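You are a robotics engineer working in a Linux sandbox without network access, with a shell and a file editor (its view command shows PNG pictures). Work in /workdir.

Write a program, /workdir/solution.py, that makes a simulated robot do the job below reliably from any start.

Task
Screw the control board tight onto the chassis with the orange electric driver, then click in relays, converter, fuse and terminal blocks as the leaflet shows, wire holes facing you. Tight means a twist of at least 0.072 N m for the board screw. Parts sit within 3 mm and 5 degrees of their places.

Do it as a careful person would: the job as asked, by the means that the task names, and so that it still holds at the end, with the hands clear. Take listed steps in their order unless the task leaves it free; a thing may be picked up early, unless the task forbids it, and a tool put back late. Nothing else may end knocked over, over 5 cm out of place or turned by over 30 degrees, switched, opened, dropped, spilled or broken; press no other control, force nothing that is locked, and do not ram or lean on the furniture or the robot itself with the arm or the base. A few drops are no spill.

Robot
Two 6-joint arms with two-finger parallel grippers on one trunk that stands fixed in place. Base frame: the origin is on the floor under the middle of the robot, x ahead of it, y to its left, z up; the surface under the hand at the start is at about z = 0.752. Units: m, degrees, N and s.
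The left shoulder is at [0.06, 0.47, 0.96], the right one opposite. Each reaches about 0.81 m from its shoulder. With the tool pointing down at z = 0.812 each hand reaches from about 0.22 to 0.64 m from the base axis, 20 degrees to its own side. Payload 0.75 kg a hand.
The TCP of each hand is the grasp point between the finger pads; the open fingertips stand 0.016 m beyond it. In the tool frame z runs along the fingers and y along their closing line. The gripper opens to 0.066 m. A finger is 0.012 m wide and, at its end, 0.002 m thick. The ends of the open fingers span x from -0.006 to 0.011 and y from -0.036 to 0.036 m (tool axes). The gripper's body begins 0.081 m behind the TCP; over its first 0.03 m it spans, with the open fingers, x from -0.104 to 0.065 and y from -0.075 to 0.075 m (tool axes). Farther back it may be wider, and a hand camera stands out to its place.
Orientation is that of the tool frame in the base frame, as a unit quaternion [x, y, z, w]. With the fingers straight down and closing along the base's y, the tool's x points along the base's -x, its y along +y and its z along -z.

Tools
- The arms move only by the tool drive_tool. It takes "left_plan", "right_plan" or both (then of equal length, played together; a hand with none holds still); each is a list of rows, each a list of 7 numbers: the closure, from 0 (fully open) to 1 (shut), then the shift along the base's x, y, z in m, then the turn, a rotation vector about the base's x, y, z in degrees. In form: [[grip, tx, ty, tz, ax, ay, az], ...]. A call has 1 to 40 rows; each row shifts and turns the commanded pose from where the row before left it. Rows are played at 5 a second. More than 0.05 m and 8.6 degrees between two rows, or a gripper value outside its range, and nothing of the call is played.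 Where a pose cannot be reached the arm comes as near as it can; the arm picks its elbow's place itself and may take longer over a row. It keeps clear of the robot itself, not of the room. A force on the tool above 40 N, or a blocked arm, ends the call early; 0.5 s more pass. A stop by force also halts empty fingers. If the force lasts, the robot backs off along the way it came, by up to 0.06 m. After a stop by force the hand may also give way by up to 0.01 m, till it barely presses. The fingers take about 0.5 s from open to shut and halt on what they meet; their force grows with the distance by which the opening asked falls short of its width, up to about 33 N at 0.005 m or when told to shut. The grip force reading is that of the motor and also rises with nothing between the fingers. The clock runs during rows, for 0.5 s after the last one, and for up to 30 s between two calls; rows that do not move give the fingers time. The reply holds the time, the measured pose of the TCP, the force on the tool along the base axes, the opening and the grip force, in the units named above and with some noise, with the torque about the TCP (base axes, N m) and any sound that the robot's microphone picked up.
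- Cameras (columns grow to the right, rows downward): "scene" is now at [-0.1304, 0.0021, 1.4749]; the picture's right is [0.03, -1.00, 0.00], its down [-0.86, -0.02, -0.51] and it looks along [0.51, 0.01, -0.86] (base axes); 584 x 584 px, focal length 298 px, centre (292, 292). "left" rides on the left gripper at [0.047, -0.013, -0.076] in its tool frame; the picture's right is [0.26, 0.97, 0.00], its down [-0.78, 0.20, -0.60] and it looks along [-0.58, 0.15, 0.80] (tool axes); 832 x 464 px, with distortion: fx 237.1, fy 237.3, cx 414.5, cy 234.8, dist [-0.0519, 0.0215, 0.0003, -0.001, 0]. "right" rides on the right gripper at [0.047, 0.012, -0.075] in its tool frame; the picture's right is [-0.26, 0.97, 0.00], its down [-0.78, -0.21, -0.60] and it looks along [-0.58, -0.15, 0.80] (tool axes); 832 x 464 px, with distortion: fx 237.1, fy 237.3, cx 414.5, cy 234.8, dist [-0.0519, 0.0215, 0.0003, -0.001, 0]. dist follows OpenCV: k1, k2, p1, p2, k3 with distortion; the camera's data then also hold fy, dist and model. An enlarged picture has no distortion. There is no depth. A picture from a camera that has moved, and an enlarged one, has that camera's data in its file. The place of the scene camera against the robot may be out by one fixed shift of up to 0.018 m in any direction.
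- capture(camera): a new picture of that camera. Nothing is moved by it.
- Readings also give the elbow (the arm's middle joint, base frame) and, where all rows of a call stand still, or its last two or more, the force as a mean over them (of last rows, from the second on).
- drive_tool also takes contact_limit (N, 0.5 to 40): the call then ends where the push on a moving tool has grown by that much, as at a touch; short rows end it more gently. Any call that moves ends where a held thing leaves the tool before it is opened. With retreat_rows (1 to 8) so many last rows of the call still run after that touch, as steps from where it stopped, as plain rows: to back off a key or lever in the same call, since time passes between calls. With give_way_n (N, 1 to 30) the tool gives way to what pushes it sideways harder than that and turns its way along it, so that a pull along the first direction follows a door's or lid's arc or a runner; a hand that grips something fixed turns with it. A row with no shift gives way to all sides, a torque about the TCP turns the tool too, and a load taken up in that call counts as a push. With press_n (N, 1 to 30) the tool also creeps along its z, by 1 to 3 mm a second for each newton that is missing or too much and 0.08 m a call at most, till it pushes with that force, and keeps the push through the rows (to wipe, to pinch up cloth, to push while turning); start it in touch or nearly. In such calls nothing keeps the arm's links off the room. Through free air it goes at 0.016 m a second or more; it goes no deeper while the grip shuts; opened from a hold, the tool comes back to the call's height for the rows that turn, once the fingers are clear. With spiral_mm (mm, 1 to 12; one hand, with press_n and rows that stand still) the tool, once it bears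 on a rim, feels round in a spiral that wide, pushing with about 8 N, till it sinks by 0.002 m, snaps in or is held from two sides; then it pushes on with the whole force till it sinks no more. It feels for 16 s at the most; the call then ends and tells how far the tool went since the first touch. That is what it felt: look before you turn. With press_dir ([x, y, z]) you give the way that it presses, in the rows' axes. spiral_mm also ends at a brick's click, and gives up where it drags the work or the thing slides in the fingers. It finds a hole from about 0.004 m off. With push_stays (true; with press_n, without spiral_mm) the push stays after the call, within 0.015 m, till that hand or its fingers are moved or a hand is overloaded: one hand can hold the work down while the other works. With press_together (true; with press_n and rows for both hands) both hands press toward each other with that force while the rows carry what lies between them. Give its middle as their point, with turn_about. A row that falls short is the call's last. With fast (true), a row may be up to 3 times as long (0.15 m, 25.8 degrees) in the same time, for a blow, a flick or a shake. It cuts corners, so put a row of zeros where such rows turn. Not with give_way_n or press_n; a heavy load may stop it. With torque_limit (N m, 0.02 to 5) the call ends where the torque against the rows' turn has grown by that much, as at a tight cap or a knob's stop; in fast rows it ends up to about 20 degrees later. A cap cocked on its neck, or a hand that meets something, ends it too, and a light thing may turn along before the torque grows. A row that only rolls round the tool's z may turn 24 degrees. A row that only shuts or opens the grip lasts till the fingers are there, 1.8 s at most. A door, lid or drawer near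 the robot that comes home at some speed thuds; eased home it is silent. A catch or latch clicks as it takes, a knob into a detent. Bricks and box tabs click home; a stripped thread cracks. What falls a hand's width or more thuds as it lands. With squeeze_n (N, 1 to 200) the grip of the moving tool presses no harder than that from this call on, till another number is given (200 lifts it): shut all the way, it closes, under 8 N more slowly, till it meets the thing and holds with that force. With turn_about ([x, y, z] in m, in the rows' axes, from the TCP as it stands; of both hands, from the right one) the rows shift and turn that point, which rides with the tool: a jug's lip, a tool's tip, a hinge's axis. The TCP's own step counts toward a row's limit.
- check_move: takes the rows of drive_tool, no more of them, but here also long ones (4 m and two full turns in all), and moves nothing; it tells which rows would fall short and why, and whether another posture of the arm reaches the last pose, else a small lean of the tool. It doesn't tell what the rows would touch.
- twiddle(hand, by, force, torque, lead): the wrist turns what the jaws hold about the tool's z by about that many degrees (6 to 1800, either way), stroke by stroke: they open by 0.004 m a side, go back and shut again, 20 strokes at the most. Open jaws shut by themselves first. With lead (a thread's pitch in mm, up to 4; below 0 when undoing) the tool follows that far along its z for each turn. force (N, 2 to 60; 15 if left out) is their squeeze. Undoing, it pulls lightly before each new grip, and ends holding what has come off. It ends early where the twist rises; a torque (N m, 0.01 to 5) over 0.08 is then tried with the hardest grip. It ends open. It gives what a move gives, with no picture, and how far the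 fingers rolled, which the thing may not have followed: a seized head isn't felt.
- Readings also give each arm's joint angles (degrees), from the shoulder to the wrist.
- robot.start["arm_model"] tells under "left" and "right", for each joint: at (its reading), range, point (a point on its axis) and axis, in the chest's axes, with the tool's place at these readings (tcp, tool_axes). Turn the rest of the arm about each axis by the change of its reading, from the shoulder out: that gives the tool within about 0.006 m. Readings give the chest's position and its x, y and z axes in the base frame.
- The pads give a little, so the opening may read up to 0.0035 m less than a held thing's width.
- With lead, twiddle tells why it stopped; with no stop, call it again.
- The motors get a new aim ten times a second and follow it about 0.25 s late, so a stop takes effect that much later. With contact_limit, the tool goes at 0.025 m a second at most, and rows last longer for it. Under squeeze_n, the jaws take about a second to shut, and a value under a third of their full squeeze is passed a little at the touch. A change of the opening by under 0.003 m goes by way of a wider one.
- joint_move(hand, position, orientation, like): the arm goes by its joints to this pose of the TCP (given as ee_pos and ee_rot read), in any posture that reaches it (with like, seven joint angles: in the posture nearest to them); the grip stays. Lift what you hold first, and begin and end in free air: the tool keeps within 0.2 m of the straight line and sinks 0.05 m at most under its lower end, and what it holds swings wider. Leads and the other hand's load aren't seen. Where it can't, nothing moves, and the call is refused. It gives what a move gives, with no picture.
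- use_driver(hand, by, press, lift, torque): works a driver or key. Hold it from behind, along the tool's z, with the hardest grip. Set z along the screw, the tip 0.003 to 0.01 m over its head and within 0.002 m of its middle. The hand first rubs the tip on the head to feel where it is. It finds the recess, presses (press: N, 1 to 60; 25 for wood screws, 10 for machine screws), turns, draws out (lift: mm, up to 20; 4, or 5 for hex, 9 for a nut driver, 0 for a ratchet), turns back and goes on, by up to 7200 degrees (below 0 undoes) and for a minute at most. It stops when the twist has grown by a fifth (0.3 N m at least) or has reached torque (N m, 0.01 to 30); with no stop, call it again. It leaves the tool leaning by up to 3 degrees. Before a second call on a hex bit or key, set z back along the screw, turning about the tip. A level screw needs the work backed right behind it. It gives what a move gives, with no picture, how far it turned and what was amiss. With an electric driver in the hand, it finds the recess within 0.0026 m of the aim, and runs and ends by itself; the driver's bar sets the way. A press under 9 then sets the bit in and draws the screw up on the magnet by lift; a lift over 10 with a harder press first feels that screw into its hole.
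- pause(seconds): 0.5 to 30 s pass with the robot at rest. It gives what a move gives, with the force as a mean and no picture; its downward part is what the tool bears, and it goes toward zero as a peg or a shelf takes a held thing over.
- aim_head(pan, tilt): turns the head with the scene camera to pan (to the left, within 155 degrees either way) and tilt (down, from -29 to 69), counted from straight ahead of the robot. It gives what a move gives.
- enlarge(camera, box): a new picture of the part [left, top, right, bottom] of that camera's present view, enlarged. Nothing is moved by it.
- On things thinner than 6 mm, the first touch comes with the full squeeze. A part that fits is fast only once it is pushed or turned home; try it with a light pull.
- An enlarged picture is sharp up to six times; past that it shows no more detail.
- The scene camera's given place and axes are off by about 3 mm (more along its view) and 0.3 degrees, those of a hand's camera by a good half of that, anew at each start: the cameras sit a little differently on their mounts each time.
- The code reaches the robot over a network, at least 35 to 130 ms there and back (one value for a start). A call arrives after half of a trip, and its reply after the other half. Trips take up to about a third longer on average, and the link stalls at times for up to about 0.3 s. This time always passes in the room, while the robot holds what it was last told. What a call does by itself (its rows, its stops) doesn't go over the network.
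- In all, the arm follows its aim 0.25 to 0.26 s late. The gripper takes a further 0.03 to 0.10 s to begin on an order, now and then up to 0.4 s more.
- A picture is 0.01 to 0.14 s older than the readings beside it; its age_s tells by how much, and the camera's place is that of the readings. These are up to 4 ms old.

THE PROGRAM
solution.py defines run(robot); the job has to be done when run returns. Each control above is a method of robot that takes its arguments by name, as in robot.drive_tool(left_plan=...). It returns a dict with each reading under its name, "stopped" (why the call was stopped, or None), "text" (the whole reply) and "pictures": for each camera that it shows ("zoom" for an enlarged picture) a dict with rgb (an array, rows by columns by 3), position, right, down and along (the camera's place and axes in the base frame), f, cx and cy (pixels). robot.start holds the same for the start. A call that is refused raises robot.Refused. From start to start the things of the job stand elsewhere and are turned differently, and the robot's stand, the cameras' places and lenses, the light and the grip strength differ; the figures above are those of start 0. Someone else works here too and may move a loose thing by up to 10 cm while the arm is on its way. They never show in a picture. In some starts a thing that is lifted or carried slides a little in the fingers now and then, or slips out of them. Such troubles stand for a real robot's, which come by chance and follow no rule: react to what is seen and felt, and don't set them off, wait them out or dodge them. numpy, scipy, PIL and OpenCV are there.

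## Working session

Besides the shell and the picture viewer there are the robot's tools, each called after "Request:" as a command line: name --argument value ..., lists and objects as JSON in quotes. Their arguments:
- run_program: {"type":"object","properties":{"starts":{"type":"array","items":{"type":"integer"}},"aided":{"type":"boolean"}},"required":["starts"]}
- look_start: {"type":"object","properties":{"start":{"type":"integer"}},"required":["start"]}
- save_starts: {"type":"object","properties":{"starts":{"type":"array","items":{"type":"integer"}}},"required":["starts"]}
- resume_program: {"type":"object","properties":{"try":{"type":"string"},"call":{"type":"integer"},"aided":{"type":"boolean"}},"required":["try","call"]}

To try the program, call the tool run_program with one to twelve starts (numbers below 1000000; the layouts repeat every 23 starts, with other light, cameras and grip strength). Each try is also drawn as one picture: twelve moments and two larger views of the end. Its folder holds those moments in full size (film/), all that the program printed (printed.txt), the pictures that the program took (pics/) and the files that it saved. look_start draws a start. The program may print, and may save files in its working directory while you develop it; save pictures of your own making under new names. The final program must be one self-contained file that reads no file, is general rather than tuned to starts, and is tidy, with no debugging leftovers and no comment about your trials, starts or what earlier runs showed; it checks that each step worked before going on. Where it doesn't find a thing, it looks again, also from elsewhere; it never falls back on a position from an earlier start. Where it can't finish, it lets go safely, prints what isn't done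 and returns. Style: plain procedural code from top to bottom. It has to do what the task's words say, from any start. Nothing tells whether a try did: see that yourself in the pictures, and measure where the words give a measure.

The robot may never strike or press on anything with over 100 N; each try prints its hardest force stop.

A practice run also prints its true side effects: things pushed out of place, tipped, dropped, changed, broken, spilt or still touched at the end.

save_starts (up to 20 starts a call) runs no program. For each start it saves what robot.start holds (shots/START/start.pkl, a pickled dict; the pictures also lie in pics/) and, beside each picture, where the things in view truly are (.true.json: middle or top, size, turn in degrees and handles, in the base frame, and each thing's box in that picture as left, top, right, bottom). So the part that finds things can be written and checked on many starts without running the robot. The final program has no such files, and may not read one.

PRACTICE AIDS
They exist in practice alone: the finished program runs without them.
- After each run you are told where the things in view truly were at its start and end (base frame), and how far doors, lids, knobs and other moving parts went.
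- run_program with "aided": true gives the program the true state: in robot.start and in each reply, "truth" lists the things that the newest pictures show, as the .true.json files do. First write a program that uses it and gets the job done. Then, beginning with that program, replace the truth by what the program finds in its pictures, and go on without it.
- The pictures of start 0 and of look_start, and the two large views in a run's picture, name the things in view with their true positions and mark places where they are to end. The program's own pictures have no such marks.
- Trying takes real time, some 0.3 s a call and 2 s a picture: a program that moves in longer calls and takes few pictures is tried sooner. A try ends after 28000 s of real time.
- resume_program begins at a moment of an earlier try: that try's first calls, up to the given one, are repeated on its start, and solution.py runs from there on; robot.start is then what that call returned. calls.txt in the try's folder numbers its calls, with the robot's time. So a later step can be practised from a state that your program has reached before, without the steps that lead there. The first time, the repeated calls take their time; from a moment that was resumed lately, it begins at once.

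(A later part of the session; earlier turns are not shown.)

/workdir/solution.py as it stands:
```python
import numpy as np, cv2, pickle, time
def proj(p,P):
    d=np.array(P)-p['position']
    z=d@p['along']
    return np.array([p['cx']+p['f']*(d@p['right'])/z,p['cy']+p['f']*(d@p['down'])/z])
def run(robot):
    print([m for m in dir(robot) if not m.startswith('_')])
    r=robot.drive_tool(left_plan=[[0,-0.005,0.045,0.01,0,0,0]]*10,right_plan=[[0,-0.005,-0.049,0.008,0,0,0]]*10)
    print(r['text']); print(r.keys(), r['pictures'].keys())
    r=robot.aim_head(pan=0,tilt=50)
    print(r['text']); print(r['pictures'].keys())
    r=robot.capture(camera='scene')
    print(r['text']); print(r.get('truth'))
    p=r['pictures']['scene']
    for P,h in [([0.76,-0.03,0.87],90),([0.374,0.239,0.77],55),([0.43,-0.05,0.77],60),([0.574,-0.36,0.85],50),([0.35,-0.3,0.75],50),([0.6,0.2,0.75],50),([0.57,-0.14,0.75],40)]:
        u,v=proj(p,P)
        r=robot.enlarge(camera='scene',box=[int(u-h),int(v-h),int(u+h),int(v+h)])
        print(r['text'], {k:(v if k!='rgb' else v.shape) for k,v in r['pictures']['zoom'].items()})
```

Request:
run_program --starts '[0]' --aided true

```text
start 0: the program ran to its end; ended at 4 s after 10 calls; force stops 0; side effects: none; picture: runs/003_start0/film.png
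truly, at the start (base frame, m): control board middle [0.374, 0.239, 0.775], turned -86.0 degrees; board screw middle [0.487, -0.31, 0.75], turned 18.0 degrees; board screw middle [0.313, -0.168, 0.75], turned 0.0 degrees; board screw middle [0.329, -0.235, 0.75], turned 98.0 degrees; board screw middle [0.499, -0.431, 0.75], turned 150.0 degrees; blue relay middle [0.425, 0.432, 0.757], turned 49.0 degrees; yellow relay middle [0.588, 0.327, 0.761], turned -63.0 degrees; yellow relay middle [0.499, 0.501, 0.757], turned -95.0 degrees; blue relay middle [0.273, -0.005, 0.757], turned 63.0 degrees; white converter middle [0.594, 0.108, 0.749], turned 131.0 degrees; red fuse carrier middle [0.702, 0.248, 0.753], turned -32.0 degrees; grey terminal block middle [0.561, -0.081, 0.751], turned -171.0 degrees; green terminal block middle [0.376, -0.221, 0.751], turned 4.0 degrees; orange terminal block middle [0.589, -0.192, 0.751], turned -65.0 degrees; control chassis middle [0.43, -0.05, 0.765], turned -90.0 degrees; electric cross screwdriver middle [0.574, -0.338, 0.899], turned -90.0 degrees
truly, at the end (base frame, m): control board middle [0.374, 0.239, 0.775], turned -86.0 degrees; board screw middle [0.487, -0.31, 0.75], turned 18.0 degrees; board screw middle [0.313, -0.168, 0.75], turned 0.0 degrees; board screw middle [0.329, -0.235, 0.75], turned 98.0 degrees; board screw middle [0.499, -0.431, 0.75], turned 150.0 degrees; blue relay middle [0.425, 0.432, 0.757], turned 49.0 degrees; yellow relay middle [0.588, 0.327, 0.761], turned -63.0 degrees; yellow relay middle [0.499, 0.501, 0.757], turned -95.0 degrees; blue relay middle [0.273, -0.005, 0.757], turned 63.0 degrees; white converter middle [0.594, 0.108, 0.749], turned 131.0 degrees; red fuse carrier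 middle [0.702, 0.248, 0.753], turned -32.0 degrees; grey terminal block middle [0.561, -0.081, 0.751], turned -171.0 degrees; green terminal block middle [0.376, -0.221, 0.751], turned 4.0 degrees; orange terminal block middle [0.589, -0.192, 0.751], turned -65.0 degrees; cross screwdriver middle [0.575, -0.424, 0.841], turned -90.0 degrees
{'name': 'cross screwdriver', 'centre': [0.575, -0.424, 0.841], 'size': [0.032, 0.028, 0.19], 'yaw': -90.0, 'tilt': 1, 'foot_top_z': [0.746, 0.936]}]
3.24 times; it has an f, cx and cy of its own {'position': array([-1.1840e-01, -1.0000e-04,  1.4883e+00]), 'right': array([-7.e-04, -1.e+00,  0.e+00]), 'down': array([-7.663e-01,  6.000e-04, -6.425e-01]), 'along': array([ 6.425e-01, -5.000e-04, -7.663e-01]), 'f': 965.6, 'cx': 266.0, 'cy': 551.6, 'age_s': 0.025, 'rgb': (584, 584, 3)}
5.31 times; it has an f, cx and cy of its own {'position': array([-1.1840e-01, -1.0000e-04,  1.4883e+00]), 'right': array([-7.e-04, -1.e+00,  0.e+00]), 'down': array([-7.663e-01,  6.000e-04, -6.425e-01]), 'along': array([ 6.425e-01, -5.000e-04, -7.663e-01]), 'f': 1580.1, 'cx': 732.7, 'cy': 143.3, 'age_s': 0.039, 'rgb': (584, 584, 3)}
4.87 times; it has an f, cx and cy of its own {'position': array([-1.1840e-01, -1.0000e-04,  1.4883e+00]), 'right': array([-7.e-04, -1.e+00,  0.e+00]), 'down': array([-7.663e-01,  6.000e-04, -6.425e-01]), 'along': array([ 6.425e-01, -5.000e-04, -7.663e-01]), 'f': 1448.4, 'cx': 214.1, 'cy': 228.7, 'age_s': 0.019, 'rgb': (584, 584, 3)}
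5.84 times; it has an f, cx and cy of its own {'position': array([-1.1840e-01, -1.0000e-04,  1.4883e+00]), 'right': array([-7.e-04, -1.e+00,  0.e+00]), 'down': array([-7.663e-01,  6.000e-04, -6.425e-01]), 'along': array([ 6.425e-01, -5.000e-04, -7.663e-01]), 'f': 1738.1, 'cx': -373.8, 'cy': 519.8, 'age_s': 0.03, 'rgb': (584, 584, 3)}
5.84 times; it has an f, cx and cy of its own {'position': array([-1.1840e-01, -1.0000e-04,  1.4883e+00]), 'right': array([-7.e-04, -1.e+00,  0.e+00]), 'down': array([-7.663e-01,  6.000e-04, -6.425e-01]), 'along': array([ 6.425e-01, -5.000e-04, -7.663e-01]), 'f': 1738.1, 'cx': -303.7, 'cy': 64.2, 'age_s': 0.043, 'rgb': (584, 584, 3)}
5.84 times; it has an f, cx and cy of its own {'position': array([-1.1840e-01, -1.0000e-04,  1.4883e+00]), 'right': array([-7.e-04, -1.e+00,  0.e+00]), 'down': array([-7.663e-01,  6.000e-04, -6.425e-01]), 'along': array([ 6.425e-01, -5.000e-04, -7.663e-01]), 'f': 1738.1, 'cx': 636.6, 'cy': 426.3, 'age_s': 0.024, 'rgb': (584, 584, 3)}
7.30 times; it has an f, cx and cy of its own {'position': array([-1.1840e-01, -1.0000e-04,  1.4883e+00]), 'right': array([-7.e-04, -1.e+00,  0.e+00]), 'down': array([-7.663e-01,  6.000e-04, -6.425e-01]), 'along': array([ 6.425e-01, -5.000e-04, -7.663e-01]), 'f': 2172.6, 'cx': -7.3, 'cy': 408.8, 'age_s': 0.037, 'rgb': (584, 584, 3)}
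```

```bash
cd /workdir; ls -R runs | head -60; cat runs/003_start0/calls.txt; cut -c1-400 runs/003_start0/printed.txt | head -70
```

```text
runs:
003_start0

runs/003_start0:
calls.txt
film
film.png
pics
printed.txt
solution.py

runs/003_start0/film:
00_0s.png
01_0s.png
02_0s.png
03_4s.png
04_4s.png
05_4s.png
06_4s.png
07_4s.png
08_4s.png
09_4s.png
10_4s.png
11_4s.png

runs/003_start0/pics:
000_left.json
000_left.png
000_right.json
000_right.png
000_scene.json
000_scene.png
003_scene.json
003_scene.png
004_zoom.json
004_zoom.png
005_zoom.json
005_zoom.png
006_zoom.json
006_zoom.png
007_zoom.json
007_zoom.png
008_zoom.json
008_zoom.png
009_zoom.json
009_zoom.png
010_zoom.json
010_zoom.png
1 2.6 s drive_tool
2 3.8 s aim_head
3 3.8 s capture
4 3.9 s enlarge
5 4.0 s enlarge
6 4.1 s enlarge
7 4.2 s enlarge
8 4.3 s enlarge
9 4.4 s enlarge
10 4.4 s enlarge
['Refused', 'start']
t: 2.6
left_ee_pos: [0.2466, 0.6402, 1.188]
left_ee_rot: [0.0, 1.0, -0.007, -0.005]
left_contact_force: [-1.5, -0.9, -2.1]
left_ft_torque: [0.03, -0.04, 0.01]
left_opening: 0.0659
left_finger_force: 0.1
left_joint angles: [-42.5, -14.6, 0.0, 80.5, 0.1, 115.1, -42.5]
left_elbow: [0.0472, 0.4581, 1.2651]
right_ee_pos: [0.2764, -0.6155, 1.123]
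right_ee_rot: [-0.003, 1.0, 0.004, -0.004]
right_contact_force: [-1.8, 0.8, -0.9]
right_ft_torque: [0.0, -0.04, -0.03]
right_opening: 0.0659
right_finger_force: 0.0
right_joint angles: [-34.0, -17.0, 0.0, 95.8, 0.1, 102.0, -34.3]
right_elbow: [0.0338, -0.453, 1.264]
left joints allow a turn about the tool's z of: [130.0, -210.0]
right joints allow a turn about the tool's z of: [210.0, -140.0]
chest position: [-0.0, -0.0002, 0.9601]
chest axes: [[1.0, 0.0, 0.0], [0.0, 1.0, 0.0], [0.0, 0.0, 1.0]]
head pan, tilt: [1.6, 59.3]
dict_keys(['stopped', 'text', 't', 'left_ee_pos', 'left_ee_rot', 'left_contact_force', 'left_ft_torque', 'left_opening', 'left_finger_force', 'left_joint angles', 'left_elbow', 'right_ee_pos', 'right_ee_rot', 'right_contact_force', 'right_ft_torque', 'right_opening', 'right_finger_force', 'right_joint angles', 'right_elbow', "left joints allow a turn about the tool's z of", "right joints allow a t
t: 3.8
left_ee_pos: [0.247, 0.6406, 1.1884]
left_ee_rot: [0.001, 1.0, -0.006, -0.005]
left_contact_force: [-1.1, -0.8, -1.9]
left_ft_torque: [0.08, -0.06, 0.01]
left_opening: 0.0659
left_finger_force: 0.0
left_joint angles: [-42.5, -14.5, 0.0, 80.3, 0.1, 115.1, -42.5]
left_elbow: [0.0472, 0.4581, 1.2651]
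right_ee_pos: [0.2766, -0.6158, 1.1239]
right_ee_rot: [-0.003, 1.0, 0.004, -0.004]
right_contact_force: [-1.4, 1.1, -1.7]
right_ft_torque: [-0.06, -0.01, 0.0]
right_opening: 0.0659
right_finger_force: 0.1
right_joint angles: [-34.1, -17.0, 0.0, 95.6, 0.1, 102.1, -34.4]
right_elbow: [0.035, -0.4529, 1.2641]
chest position: [-0.0, -0.0002, 0.9601]
chest axes: [[1.0, 0.0, 0.0], [0.0, 1.0, 0.0], [0.0, 0.0, 1.0]]
head pan, tilt: [0.0, 50.0]
dict_keys([])
taken
[{'name': 'control board', 'centre': [0.374, 0.239, 0.775], 'size': [0.22, 0.15, 0.03], 'yaw': -86.0, 'tilt': 0, 'foot_top_z': [0.76, 0.79]}, {'name': 'board screw', 'centre': [0.487, -0.31, 0.75], 'size': [0.009, 0.009, 0.02], 'yaw': 18.0, 'tilt': 0, 'foot_top_z': [0.74, 0.76]}, {'name': 'board screw', 'centre': [0.313, -0.168, 0.75], 'size': [0.009, 0.009, 0.02], 'yaw': 0.0, 'tilt': 0, 'foot_top
3.24 times; it has an f, cx and cy of its own {'position': array([-1.1840e-01, -1.0000e-04,  1.4883e+00]), 'right': array([-7.e-04, -1.e+00,  0.e+00]), 'down': array([-7.663e-01,  6.000e-04, -6.425e-01]), 'along': array([ 6.425e-01, -5.000e-04, -7.663e-01]), 'f': 965.6, 'cx': 266.0, 'cy': 551.6, 'age_s': 0.025, 'rgb': (584, 584, 3)}
5.31 times; it has an f, cx and cy of its own {'position': array([-1.1840e-01, -1.0000e-04,  1.4883e+00]), 'right': array([-7.e-04, -1.e+00,  0.e+00]), 'down': array([-7.663e-01,  6.000e-04, -6.425e-01]), 'along': array([ 6.425e-01, -5.000e-04, -7.663e-01]), 'f': 1580.1, 'cx': 732.7, 'cy': 143.3, 'age_s': 0.039, 'rgb': (584, 584, 3)}
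4.87 times; it has an f, cx and cy of its own {'position': array([-1.1840e-01, -1.0000e-04,  1.4883e+00]), 'right': array([-7.e-04, -1.e+00,  0.e+00]), 'down': array([-7.663e-01,  6.000e-04, -6.425e-01]), 'along': array([ 6.425e-01, -5.000e-04, -7.663e-01]), 'f': 1448.4, 'cx': 214.1, 'cy': 228.7, 'age_s': 0.019, 'rgb': (584, 584, 3)}
5.84 times; it has an f, cx and cy of its own {'position': array([-1.1840e-01, -1.0000e-04,  1.4883e+00]), 'right': array([-7.e-04, -1.e+00,  0.e+00]), 'down': array([-7.663e-01,  6.000e-04, -6.425e-01]), 'along': array([ 6.425e-01, -5.000e-04, -7.663e-01]), 'f': 1738.1, 'cx': -373.8, 'cy': 519.8, 'age_s': 0.03, 'rgb': (584, 584, 3)}
5.84 times; it has an f, cx and cy of its own {'position': array([-1.1840e-01, -1.0000e-04,  1.4883e+00]), 'right': array([-7.e-04, -1.e+00,  0.e+00]), 'down': array([-7.663e-01,  6.000e-04, -6.425e-01]), 'along': array([ 6.425e-01, -5.000e-04, -7.663e-01]), 'f': 1738.1, 'cx': -303.7, 'cy': 64.2, 'age_s': 0.043, 'rgb': (584, 584, 3)}
5.84 times; it has an f, cx and cy of its own {'position': array([-1.1840e-01, -1.0000e-04,  1.4883e+00]), 'right': array([-7.e-04, -1.e+00,  0.e+00]), 'down': array([-7.663e-01,  6.000e-04, -6.425e-01]), 'along': array([ 6.425e-01, -5.000e-04, -7.663e-01]), 'f': 1738.1, 'cx': 636.6, 'cy': 426.3, 'age_s': 0.024, 'rgb': (584, 584, 3)}
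7.30 times; it has an f, cx and cy of its own {'position': array([-1.1840e-01, -1.0000e-04,  1.4883e+00]), 'right': array([-7.e-04, -1.e+00,  0.e+00]), 'down': array([-7.663e-01,  6.000e-04, -6.425e-01]), 'along': array([ 6.425e-01, -5.000e-04, -7.663e-01]), 'f': 2172.6, 'cx': -7.3, 'cy': 408.8, 'age_s': 0.037, 'rgb': (584, 584, 3)}
```

View /workdir/runs/003_start0/film.png

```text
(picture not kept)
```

```bash
cd /workdir; cat > dev/mont.py <<'E'
import sys,cv2,numpy as np
# mont.py out cols scale files...
out,cols,sc=sys.argv[1],int(sys.argv[2]),float(sys.argv[3])
ims=[]
for f in sys.argv[4:]:
    im=cv2.imread(f)
    im=cv2.resize(im,None,fx=sc,fy=sc,interpolation=cv2.INTER_CUBIC if sc>1 else cv2.INTER_AREA)
    cv2.putText(im,f.split('/')[-1][:-4],(3,14),0,0.5,(0,255,255),1)
    ims.append(im)
H=max(i.shape[0] for i in ims);W=max(i.shape[1] for i in ims)
ims=[cv2.copyMakeBorder(i,0,H-i.shape[0],0,W-i.shape[1],0) for i in ims]
while len(ims)%cols: ims.append(ims[0]*0)
cv2.imwrite('/workdir/view/'+out+'.png',np.vstack([np.hstack(ims[i:i+cols]) for i in range(0,len(ims),cols)]))
E
P=runs/003_start0/pics; python3 dev/mont.py a 1 2 $P/004_zoom.png; python3 dev/mont.py b 3 1 $P/00[5-9]_zoom.png $P/010_zoom.png
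```

```text
(no output)
```

View /workdir/view/a.png

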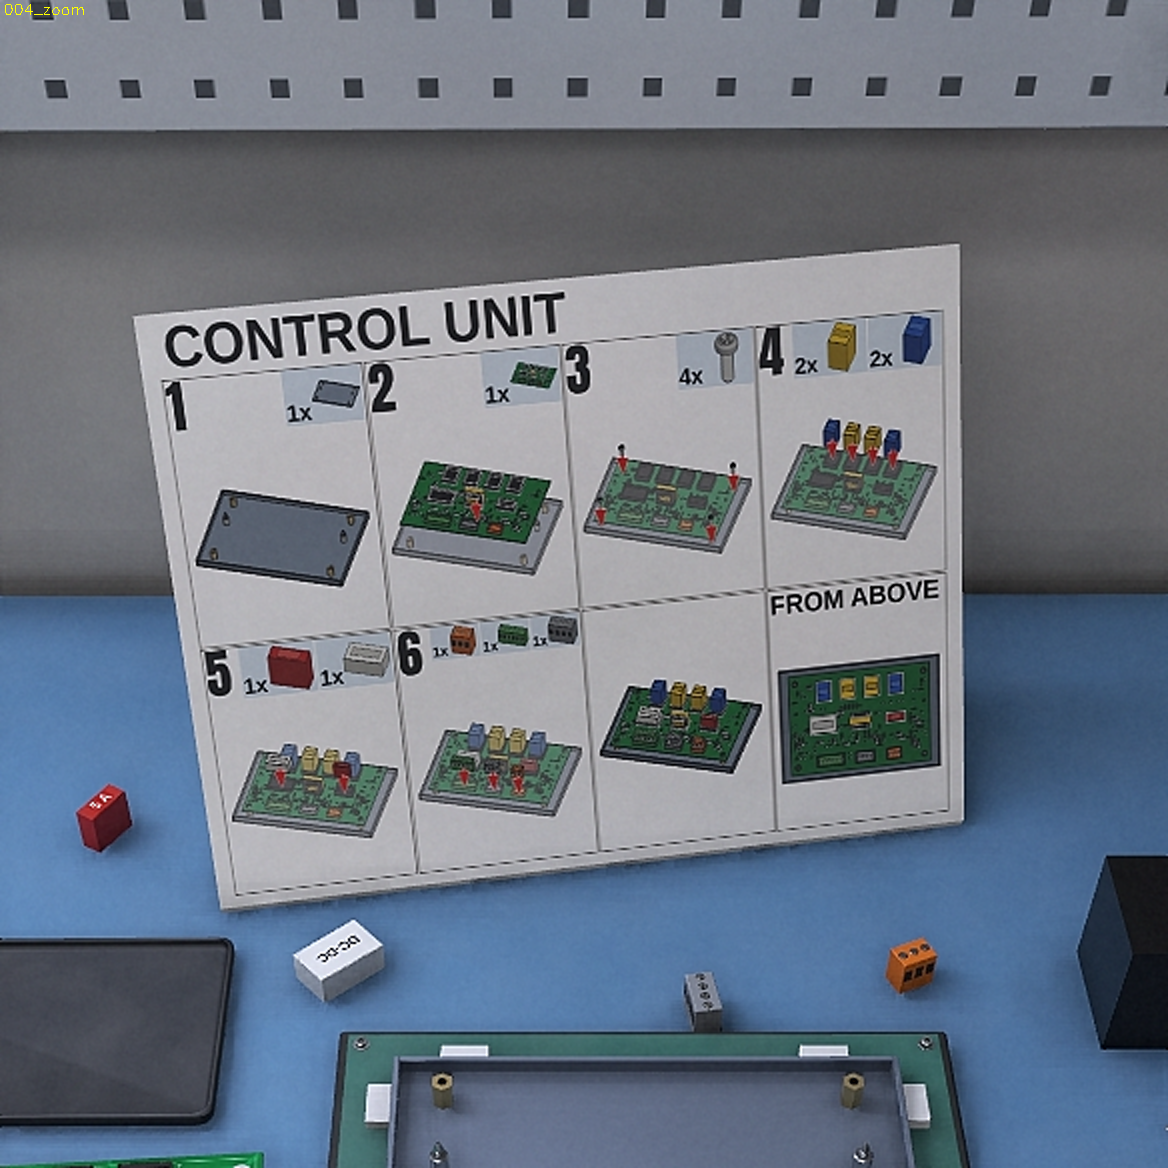

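View /workdir/view/b.png

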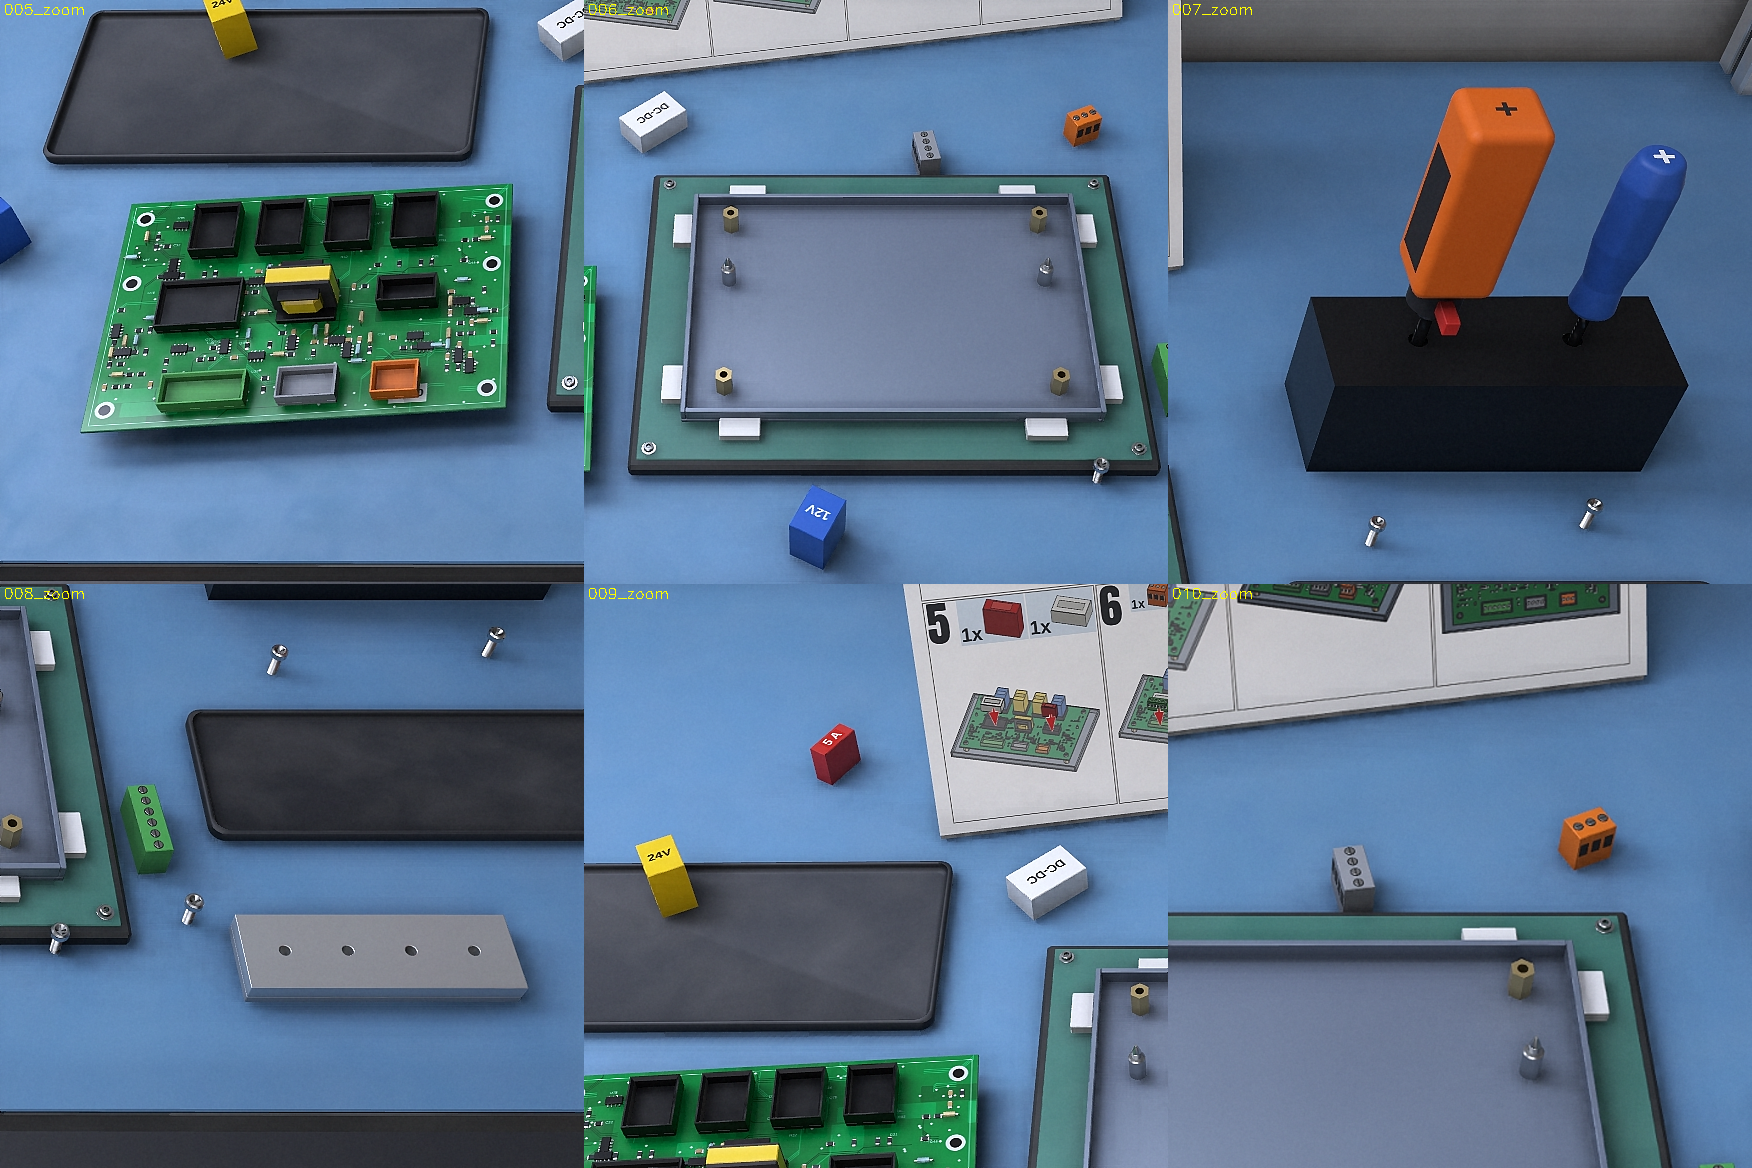

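```bash
cd /workdir; python3 -c "
import pickle,numpy as np
np.set_printoptions(precision=4,suppress=True,linewidth=200)
for s in range(23):
    d=pickle.load(open(f'shots/{s}/start.pkl','rb'))
    m=d['arm_model']; P=np.array(m['left']['point']);Q=np.array(m['right']['point'])
    print(s,d['chest position'],P[1],Q[1],np.array([np.linalg.norm(P[3]-P[1]),np.linalg.norm(P[5]-P[3]),np.linalg.norm(m['left']['tcp']-P[5])]),d['head pan, tilt'],d['pictures']['scene']['position'],d['pictures']['scene']['f'],d['pictures']['left']['f'],d['pictures']['right']['f'],np.round(d['left_ee_pos'],2),np.round(d['right_ee_pos'],2))
"; pip list 2>/dev/null | head -50; which gcc g++ clang
```

```text
0 [-0.0, -0.0002, 0.9601] [0.06 0.47 0.  ] [ 0.06 -0.47  0.  ] [0.3059 0.2999 0.1997] [1.6, 59.3] [-0.1304  0.0021  1.4749] 297.6 237.1 237.1 [0.3  0.19 1.09] [ 0.33 -0.13  1.04]
1 [0.0, -0.0002, 0.9599] [0.06 0.47 0.  ] [ 0.06 -0.47  0.  ] [0.3059 0.3    0.1998] [-3.2, 40.4] [-0.1087 -0.0055  1.5041] 244.4 237.1 237.1 [0.35 0.23 1.05] [ 0.34 -0.08  0.99]
2 [0.0002, 0.0, 0.96] [0.06 0.47 0.  ] [ 0.06 -0.47  0.  ] [0.3059 0.3    0.1997] [5.3, 57.9] [-0.1287  0.0072  1.4769] 230.6 237.1 237.1 [0.33 0.31 1.02] [ 0.35 -0.04  0.96]
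3 [0.0001, 0.0001, 0.9601] [0.06 0.47 0.  ] [ 0.06 -0.47  0.  ] [0.3059 0.3    0.1997] [-0.8, 46.1] [-0.1141 -0.0013  1.4945] 272.1 237.1 237.1 [0.34 0.11 1.04] [ 0.46 -0.26  0.98]
4 [0.0, -0.0, 0.9599] [0.06 0.47 0.  ] [ 0.06 -0.47  0.  ] [0.3058 0.3001 0.1997] [-3.3, 48.3] [-0.1166 -0.0052  1.4911] 280.3 237.1 237.1 [0.26 0.12 1.08] [ 0.33 -0.12  1.05]
5 [-0.0, 0.0, 0.9602] [0.06 0.47 0.  ] [ 0.06 -0.47  0.  ] [0.3058 0.3    0.1997] [-0.2, 56.5] [-0.1265 -0.0002  1.4787] 236.6 237.1 237.1 [0.4  0.36 1.02] [ 0.34 -0.07  0.99]
6 [0.0, -0.0001, 0.96] [0.06 0.47 0.  ] [ 0.06 -0.47  0.  ] [0.3059 0.3    0.1997] [-6.2, 41.0] [-0.1097 -0.0105  1.503 ] 270.0 237.1 237.1 [0.32 0.15 1.03] [ 0.32 -0.14  0.99]
7 [-0.0001, -0.0001, 0.9599] [0.06 0.47 0.  ] [ 0.06 -0.47  0.  ] [0.3059 0.3    0.1997] [4.9, 57.9] [-0.1288  0.0067  1.4767] 226.2 237.1 237.1 [0.35 0.37 1.07] [ 0.35 -0.03  0.96]
8 [-0.0, 0.0001, 0.9597] [0.06 0.47 0.  ] [ 0.06 -0.47  0.  ] [0.3058 0.2999 0.1998] [-3.9, 52.1] [-0.1211 -0.0059  1.4852] 295.6 237.1 237.1 [0.36 0.27 1.02] [ 0.28 -0.05  1.03]
9 [-0.0, 0.0, 0.9602] [0.06 0.47 0.  ] [ 0.06 -0.47  0.  ] [0.3058 0.3001 0.1997] [5.9, 49.4] [-0.1182  0.0092  1.4893] 294.5 237.1 237.1 [0.36 0.33 1.09] [ 0.29 -0.02  1.04]
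10 [0.0, 0.0001, 0.96] [0.06 0.47 0.  ] [ 0.06 -0.47  0.  ] [0.3059 0.3001 0.1998] [0.3, 51.1] [-0.1197  0.0004  1.4866] 232.0 237.1 237.1 [0.38 0.26 1.01] [ 0.34 -0.08  0.99]
11 [-0.0001, -0.0001, 0.96] [0.06 0.47 0.  ] [ 0.06 -0.47  0.  ] [0.3058 0.3001 0.1997] [6.1, 42.0] [-0.1106  0.0104  1.5013] 284.2 237.1 237.1 [0.43 0.3  1.03] [ 0.34 -0.1   1.  ]
12 [-0.0001, 0.0003, 0.9599] [0.06 0.47 0.  ] [ 0.06 -0.47  0.  ] [0.3059 0.3    0.1997] [-13.0, 63.7] [-0.1385 -0.0159  1.4693] 243.7 237.1 237.1 [0.27 0.09 1.08] [ 0.46 -0.35  1.03]
13 [0.0001, 0.0, 0.9601] [0.06 0.47 0.  ] [ 0.06 -0.47  0.  ] [0.3058 0.3    0.1998] [10.0, 57.5] [-0.1291  0.0138  1.4773] 241.7 237.1 237.1 [0.36 0.36 1.07] [ 0.29 -0.03  1.05]
14 [-0.0002, -0.0001, 0.96] [0.06 0.47 0.  ] [ 0.06 -0.47  0.  ] [0.3058 0.3    0.1998] [-1.8, 51.4] [-0.1201 -0.0028  1.4862] 278.8 237.1 237.1 [0.36 0.21 1.03] [ 0.27 -0.1   1.07]
15 [0.0, -0.0, 0.9598] [0.06 0.47 0.  ] [ 0.06 -0.47  0.  ] [0.3059 0.3    0.1998] [0.3, 58.5] [-0.1292  0.0004  1.4761] 242.2 237.1 237.1 [0.31 0.16 1.09] [ 0.39 -0.14  0.96]
16 [0.0001, 0.0, 0.96] [0.06 0.47 0.  ] [ 0.06 -0.47  0.  ] [0.3059 0.3    0.1998] [1.8, 59.8] [-0.1312  0.0024  1.4741] 261.3 237.1 237.1 [0.37 0.2  0.99] [ 0.28 -0.08  1.05]
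17 [0.0, 0.0, 0.9601] [0.06 0.47 0.  ] [ 0.06 -0.47  0.  ] [0.3059 0.3001 0.1997] [7.7, 42.1] [-0.1109  0.0129  1.5012] 236.5 237.1 237.1 [0.42 0.24 0.99] [ 0.28 -0.06  1.07]
18 [0.0002, -0.0001, 0.9602] [0.06 0.47 0.  ] [ 0.06 -0.47  0.  ] [0.3059 0.3001 0.1997] [1.8, 52.8] [-0.1219  0.0027  1.484 ] 303.1 237.1 237.1 [0.37 0.2  1.03] [ 0.34 -0.09  0.98]
19 [0.0, 0.0001, 0.96] [0.06 0.47 0.  ] [ 0.06 -0.47  0.  ] [0.3058 0.3    0.1997] [6.5, 45.8] [-0.1143  0.0105  1.4951] 252.4 237.1 237.1 [0.42 0.32 1.03] [ 0.28 -0.05  1.08]
20 [0.0001, -0.0, 0.9599] [0.06 0.47 0.  ] [ 0.06 -0.47  0.  ] [0.3058 0.3    0.1998] [0.4, 51.9] [-0.1207  0.0006  1.4854] 298.6 237.1 237.1 [0.32 0.15 1.06] [ 0.34 -0.08  1.  ]
21 [-0.0, -0.0001, 0.96] [0.06 0.47 0.  ] [ 0.06 -0.47  0.  ] [0.3059 0.3    0.1997] [-16.0, 59.3] [-0.1334 -0.0212  1.4748] 238.3 237.1 237.1 [0.35 0.06 0.96] [ 0.35 -0.22  1.05]
22 [0.0, 0.0001, 0.9599] [0.06 0.47 0.  ] [ 0.06 -0.47  0.  ] [0.3058 0.3001 0.1997] [2.6, 45.8] [-0.1138  0.0043  1.495 ] 275.3 237.1 237.1 [0.42 0.25 1.02] [ 0.28 -0.07  1.06]which: no gcc in (/usr/local/sbin:/usr/local/bin:/usr/sbin:/usr/bin:/sbin:/bin)
which: no g++ in (/usr/local/sbin:/usr/local/bin:/usr/sbin:/usr/bin:/sbin:/bin)
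which: no clang in (/usr/local/sbin:/usr/local/bin:/usr/sbin:/usr/bin:/sbin:/bin)
```

```bash
cd /workdir; cat > dev/base.py <<'E'
import numpy as np, cv2, pickle, time, os, sys
from scipy.spatial.transform import Rotation as Rot
np.set_printoptions(precision=4,suppress=True,linewidth=200)
def proj(p,P):
    d=np.array(P)-p['position']
    z=d@p['along']
    return np.array([p['cx']+p['f']*(d@p['right'])/z,p['cy']+p['f']*(d@p['down'])/z])
DOWN=np.diag([-1.,1,-1])
def Rz(a): return Rot.from_euler('z',a,degrees=True).as_matrix()
def Ry(a): return Rot.from_euler('y',a,degrees=True).as_matrix()
def Rx(a): return Rot.from_euler('x',a,degrees=True).as_matrix()
def ori(yaw,tilt=0,roll=0): return Rz(yaw)@Ry(-tilt)@DOWN@Rz(roll)
def rv(R): return Rot.from_matrix(R).as_rotvec(degrees=True)
class Bot:
    def __init__(s,robot):
        s.robot=robot; s.r=robot.start; s.log=[]; s.n=0
        s.cmd={h:s.pose(h) for h in ('left','right')}
        s.t0=time.time()
    def pose(s,h): return np.array(s.r[h+'_ee_pos']),Rot.from_quat(s.r[h+'_ee_rot']).as_matrix()
    def call(s,name,**k):
        t=time.time()
        r=getattr(s.robot,name)(**k); s.n+=1
        if 'left_ee_pos' in r: s.r=r
        s.log.append((s.n,name,k,{a:b for a,b in r.items() if a!='pictures'},{a:b for a,b in s.r.items() if a not in('pictures','text')},dict(s.cmd),time.time()-t))
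        pickle.dump(s.log,open('log.pkl','wb'))
        return r
    def rows(s,h,p,R,g,step=0.04,ang=8,still=0):
        p0,R0=s.cmd[h]; p=np.array(p,float); w=rv(R@R0.T)
        n=int(max(1,np.ceil(np.linalg.norm(p-p0)/step),np.ceil(np.linalg.norm(w)/ang)))
        s.cmd[h]=(p,R)
        return [[g,*((p-p0)/n),*(w/n)]]*n+[[g,0,0,0,0,0,0]]*still
    def go(s,h,p,R,g=0,step=0.04,ang=8,still=0,**k):
        rows=[[float(x) for x in r] for r in s.rows(h,p,R,g,step,ang,still)]
        for i in range(0,len(rows),40):
            r=s.call('drive_tool',**{h+'_plan':rows[i:i+40]},**k)
        q,Q=s.pose(h)
        print(s.n,h,'t',r['t'],'err mm',np.round((q-p)*1000,1),'deg',np.round(rv(Q@R.T),2),'F',r[h+'_contact_force'],'open',r[h+'_opening'],r[h+'_finger_force'],r['stopped'],r.get('sound',''))
        return r
E
cat > dev/e1.py <<'E'
def run(robot):
    print(os.getcwd(),os.path.exists('/workdir/dev/base.py'))
    b=Bot(robot)
    b.go('right',[0.28,-0.55,1.1],ori(0))
    b.call('aim_head',pan=0,tilt=40)
    P=[0.3,0.0,1.05]
    for yaw in (0,90,-90,-180):
        if yaw==-90: b.go('left',P,ori(0))
        b.go('left',P,ori(yaw))
        if yaw==0: p=b.call('capture',camera='scene')['pictures']['scene']
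        u,v=proj(p,[0.3,0,1.13]);h=75
        b.call('enlarge',camera='scene',box=[int(u-h),int(v-h),int(u+h),int(v+h)])
    b.go('left',P,ori(-90))
    for R in (ori(-90,90),ori(-90,90,45),ori(-90,90,-45)):
        b.go('left',[0.3,-0.08,1.1],R)
        u,v=proj(p,[0.3,0,1.1]);h=75
        b.call('enlarge',camera='scene',box=[int(u-h),int(v-h),int(u+h),int(v+h)])
    b.go('left',[0.35,0.15,1.0],ori(-45))
    P=np.array([0.4,0.1,0.88])
    b.go('left',P,ori(0))
    for i in range(2): b.go('left',P,ori(0),still=2)
    for ax in range(3):
        for d in [1,1,1,1,1,1,-1,-1,-1,-1,-1,-1,-1,-1]:
            P[ax]+=d*0.001
            b.go('left',P,ori(0))
    print(b.call('check_move',left_plan=[[0,0.4,0,0,0,0,0]]))
    print([(l[1],round(l[-1],2)) for l in b.log]); print(time.time()-b.t0)
E
cat dev/base.py dev/e1.py > solution.py
```

```text
(no output)
```

Request:
run_program --starts '[0]' --aided true

```text
start 0: the program ran to its end; ended at 66 s after 66 calls; force stops 0; side effects: none; picture: runs/004_start0/film.png
truly, at the start (base frame, m): control board middle [0.374, 0.239, 0.775], turned -86.0 degrees; board screw middle [0.487, -0.31, 0.75], turned 18.0 degrees; board screw middle [0.313, -0.168, 0.75], turned 0.0 degrees; board screw middle [0.329, -0.235, 0.75], turned 98.0 degrees; board screw middle [0.499, -0.431, 0.75], turned 150.0 degrees; blue relay middle [0.425, 0.432, 0.757], turned 49.0 degrees; yellow relay middle [0.588, 0.327, 0.761], turned -63.0 degrees; yellow relay middle [0.499, 0.501, 0.757], turned -95.0 degrees; blue relay middle [0.273, -0.005, 0.757], turned 63.0 degrees; white converter middle [0.594, 0.108, 0.749], turned 131.0 degrees; red fuse carrier middle [0.702, 0.248, 0.753], turned -32.0 degrees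; grey terminal block middle [0.561, -0.081, 0.751], turned -171.0 degrees; green terminal block middle [0.376, -0.221, 0.751], turned 4.0 degrees; orange terminal block middle [0.589, -0.192, 0.751], turned -65.0 degrees; control chassis middle [0.43, -0.05, 0.765], turned -90.0 degrees; electric cross screwdriver middle [0.574, -0.338, 0.899], turned -90.0 degrees
truly, at the end (base frame, m): control board middle [0.374, 0.239, 0.775], turned -86.0 degrees; board screw middle [0.487, -0.31, 0.75], turned 18.0 degrees; board screw middle [0.313, -0.168, 0.75], turned 0.0 degrees; board screw middle [0.329, -0.235, 0.75], turned 98.0 degrees; board screw middle [0.499, -0.431, 0.75], turned 150.0 degrees; blue relay middle [0.425, 0.432, 0.757], turned 49.0 degrees; yellow relay middle [0.588, 0.327, 0.761], turned -63.0 degrees; yellow relay middle [0.499, 0.501, 0.757], turned -95.0 degrees; blue relay middle [0.273, -0.005, 0.757], turned 63.0 degrees; white converter middle [0.594, 0.108, 0.749], turned 131.0 degrees; red fuse carrier middle [0.702, 0.248, 0.753], turned -32.0 degrees; grey terminal block middle [0.561, -0.081, 0.751], turned -171.0 degrees; green terminal block middle [0.376, -0.221, 0.751], turned 4.0 degrees; orange terminal block middle [0.589, -0.192, 0.751], turned -65.0 degrees; control chassis middle [0.43, -0.05, 0.765], turned -90.0 degrees; relay tray middle [0.55, 0.295, 0.744], turned -89.0 degrees
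': [0.74, 0.758]}, {'name': 'red fuse carrier', 'centre': [0.702, 0.248, 0.753], 'size': [0.028, 0.012, 0.026], 'yaw': -32.0, 'tilt': 0, 'foot_top_z': [0.74, 0.766]}, {'name': 'grey terminal block', 'centre': [0.561, -0.081, 0.751], 'size': [0.026, 0.014, 0.022], 'yaw': -171.0, 'tilt': 0, 'foot_top_z': [0.74, 0.762]}, {'name': 'green terminal block', 'centre': [0.376, -0.221, 0.751], 'size': [0.04, 0.014, 0.022], 'yaw': 4.0, 'tilt': 0, 'foot_top_z': [0.74, 0.762]}, {'name': 'orange terminal block', 'centre': [0.589, -0.192, 0.751], 'size': [0.02, 0.014, 0.022], 'yaw': -65.0, 'tilt': 0, 'foot_top_z': [0.74, 0.762]}, {'name': 'control chassis', 'centre': [0.43, -0.05, 0.765], 'size': [0.25, 0.17, 0.027], 'yaw': -90.0, 'tilt': 0, 'foot_top_z': [0.752, 0.779]}, {'name': 'relay tray', 'centre': [0.55, 0.295, 0.744], 'size': [0.26, 0.125, 0.009], 'yaw': -89.0, 'tilt': 0, 'foot_top_z': [0.74, 0.749]}, {'name': 'leaflet', 'centre': [0.768, -0.014, 0.873], 'size': [0.42, 0.193, 0.265], 'yaw': -80.0, 'tilt': 0, 'foot_top_z': [0.74, 1.005]}], 'pictures': {}}
[('drive_tool', 1.47), ('aim_head', 0.52), ('drive_tool', 0.75), ('capture', 1.02), ('enlarge', 0.56), ('drive_tool', 1.74), ('enlarge', 0.6), ('drive_tool', 1.36), ('drive_tool', 1.45), ('enlarge', 0.62), ('drive_tool', 1.57), ('enlarge', 0.88), ('drive_tool', 0.47), ('drive_tool', 1.5), ('enlarge', 0.7), ('drive_tool', 0.42), ('enlarge', 0.62), ('drive_tool', 1.26), ('enlarge', 0.81), ('drive_tool', 1.97), ('drive_tool', 0.85), ('drive_tool', 0.6), ('drive_tool', 0.63), ('drive_tool', 0.34), ('drive_tool', 0.35), ('drive_tool', 0.43), ('drive_tool', 0.33), ('drive_tool', 0.44), ('drive_tool', 0.63), ('drive_tool', 0.34), ('drive_tool', 0.31), ('drive_tool', 0.39), ('drive_tool', 0.36), ('drive_tool', 0.33), ('drive_tool', 0.32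), ('drive_tool', 0.5), ('drive_tool', 0.33), ('drive_tool', 0.31), ('drive_tool', 0.3), ('drive_tool', 0.31), ('drive_tool', 0.36), ('drive_tool', 0.34), ('drive_tool', 0.66), ('drive_tool', 0.43), ('drive_tool', 0.61), ('drive_tool', 0.53), ('drive_tool', 0.57), ('drive_tool', 0.47), ('drive_tool', 0.47), ('drive_tool', 0.5), ('drive_tool', 0.44), ('drive_tool', 0.39), ('drive_tool', 0.3), ('drive_tool', 0.31), ('drive_tool', 0.5), ('drive_tool', 0.37), ('drive_tool', 0.53), ('drive_tool', 0.41), ('drive_tool', 0.46), ('drive_tool', 0.46), ('drive_tool', 0.44), ('drive_tool', 0.42), ('drive_tool', 0.39), ('drive_tool', 0.52), ('drive_tool', 0.36), ('check_move', 0.12)]
40.27839374542236
```

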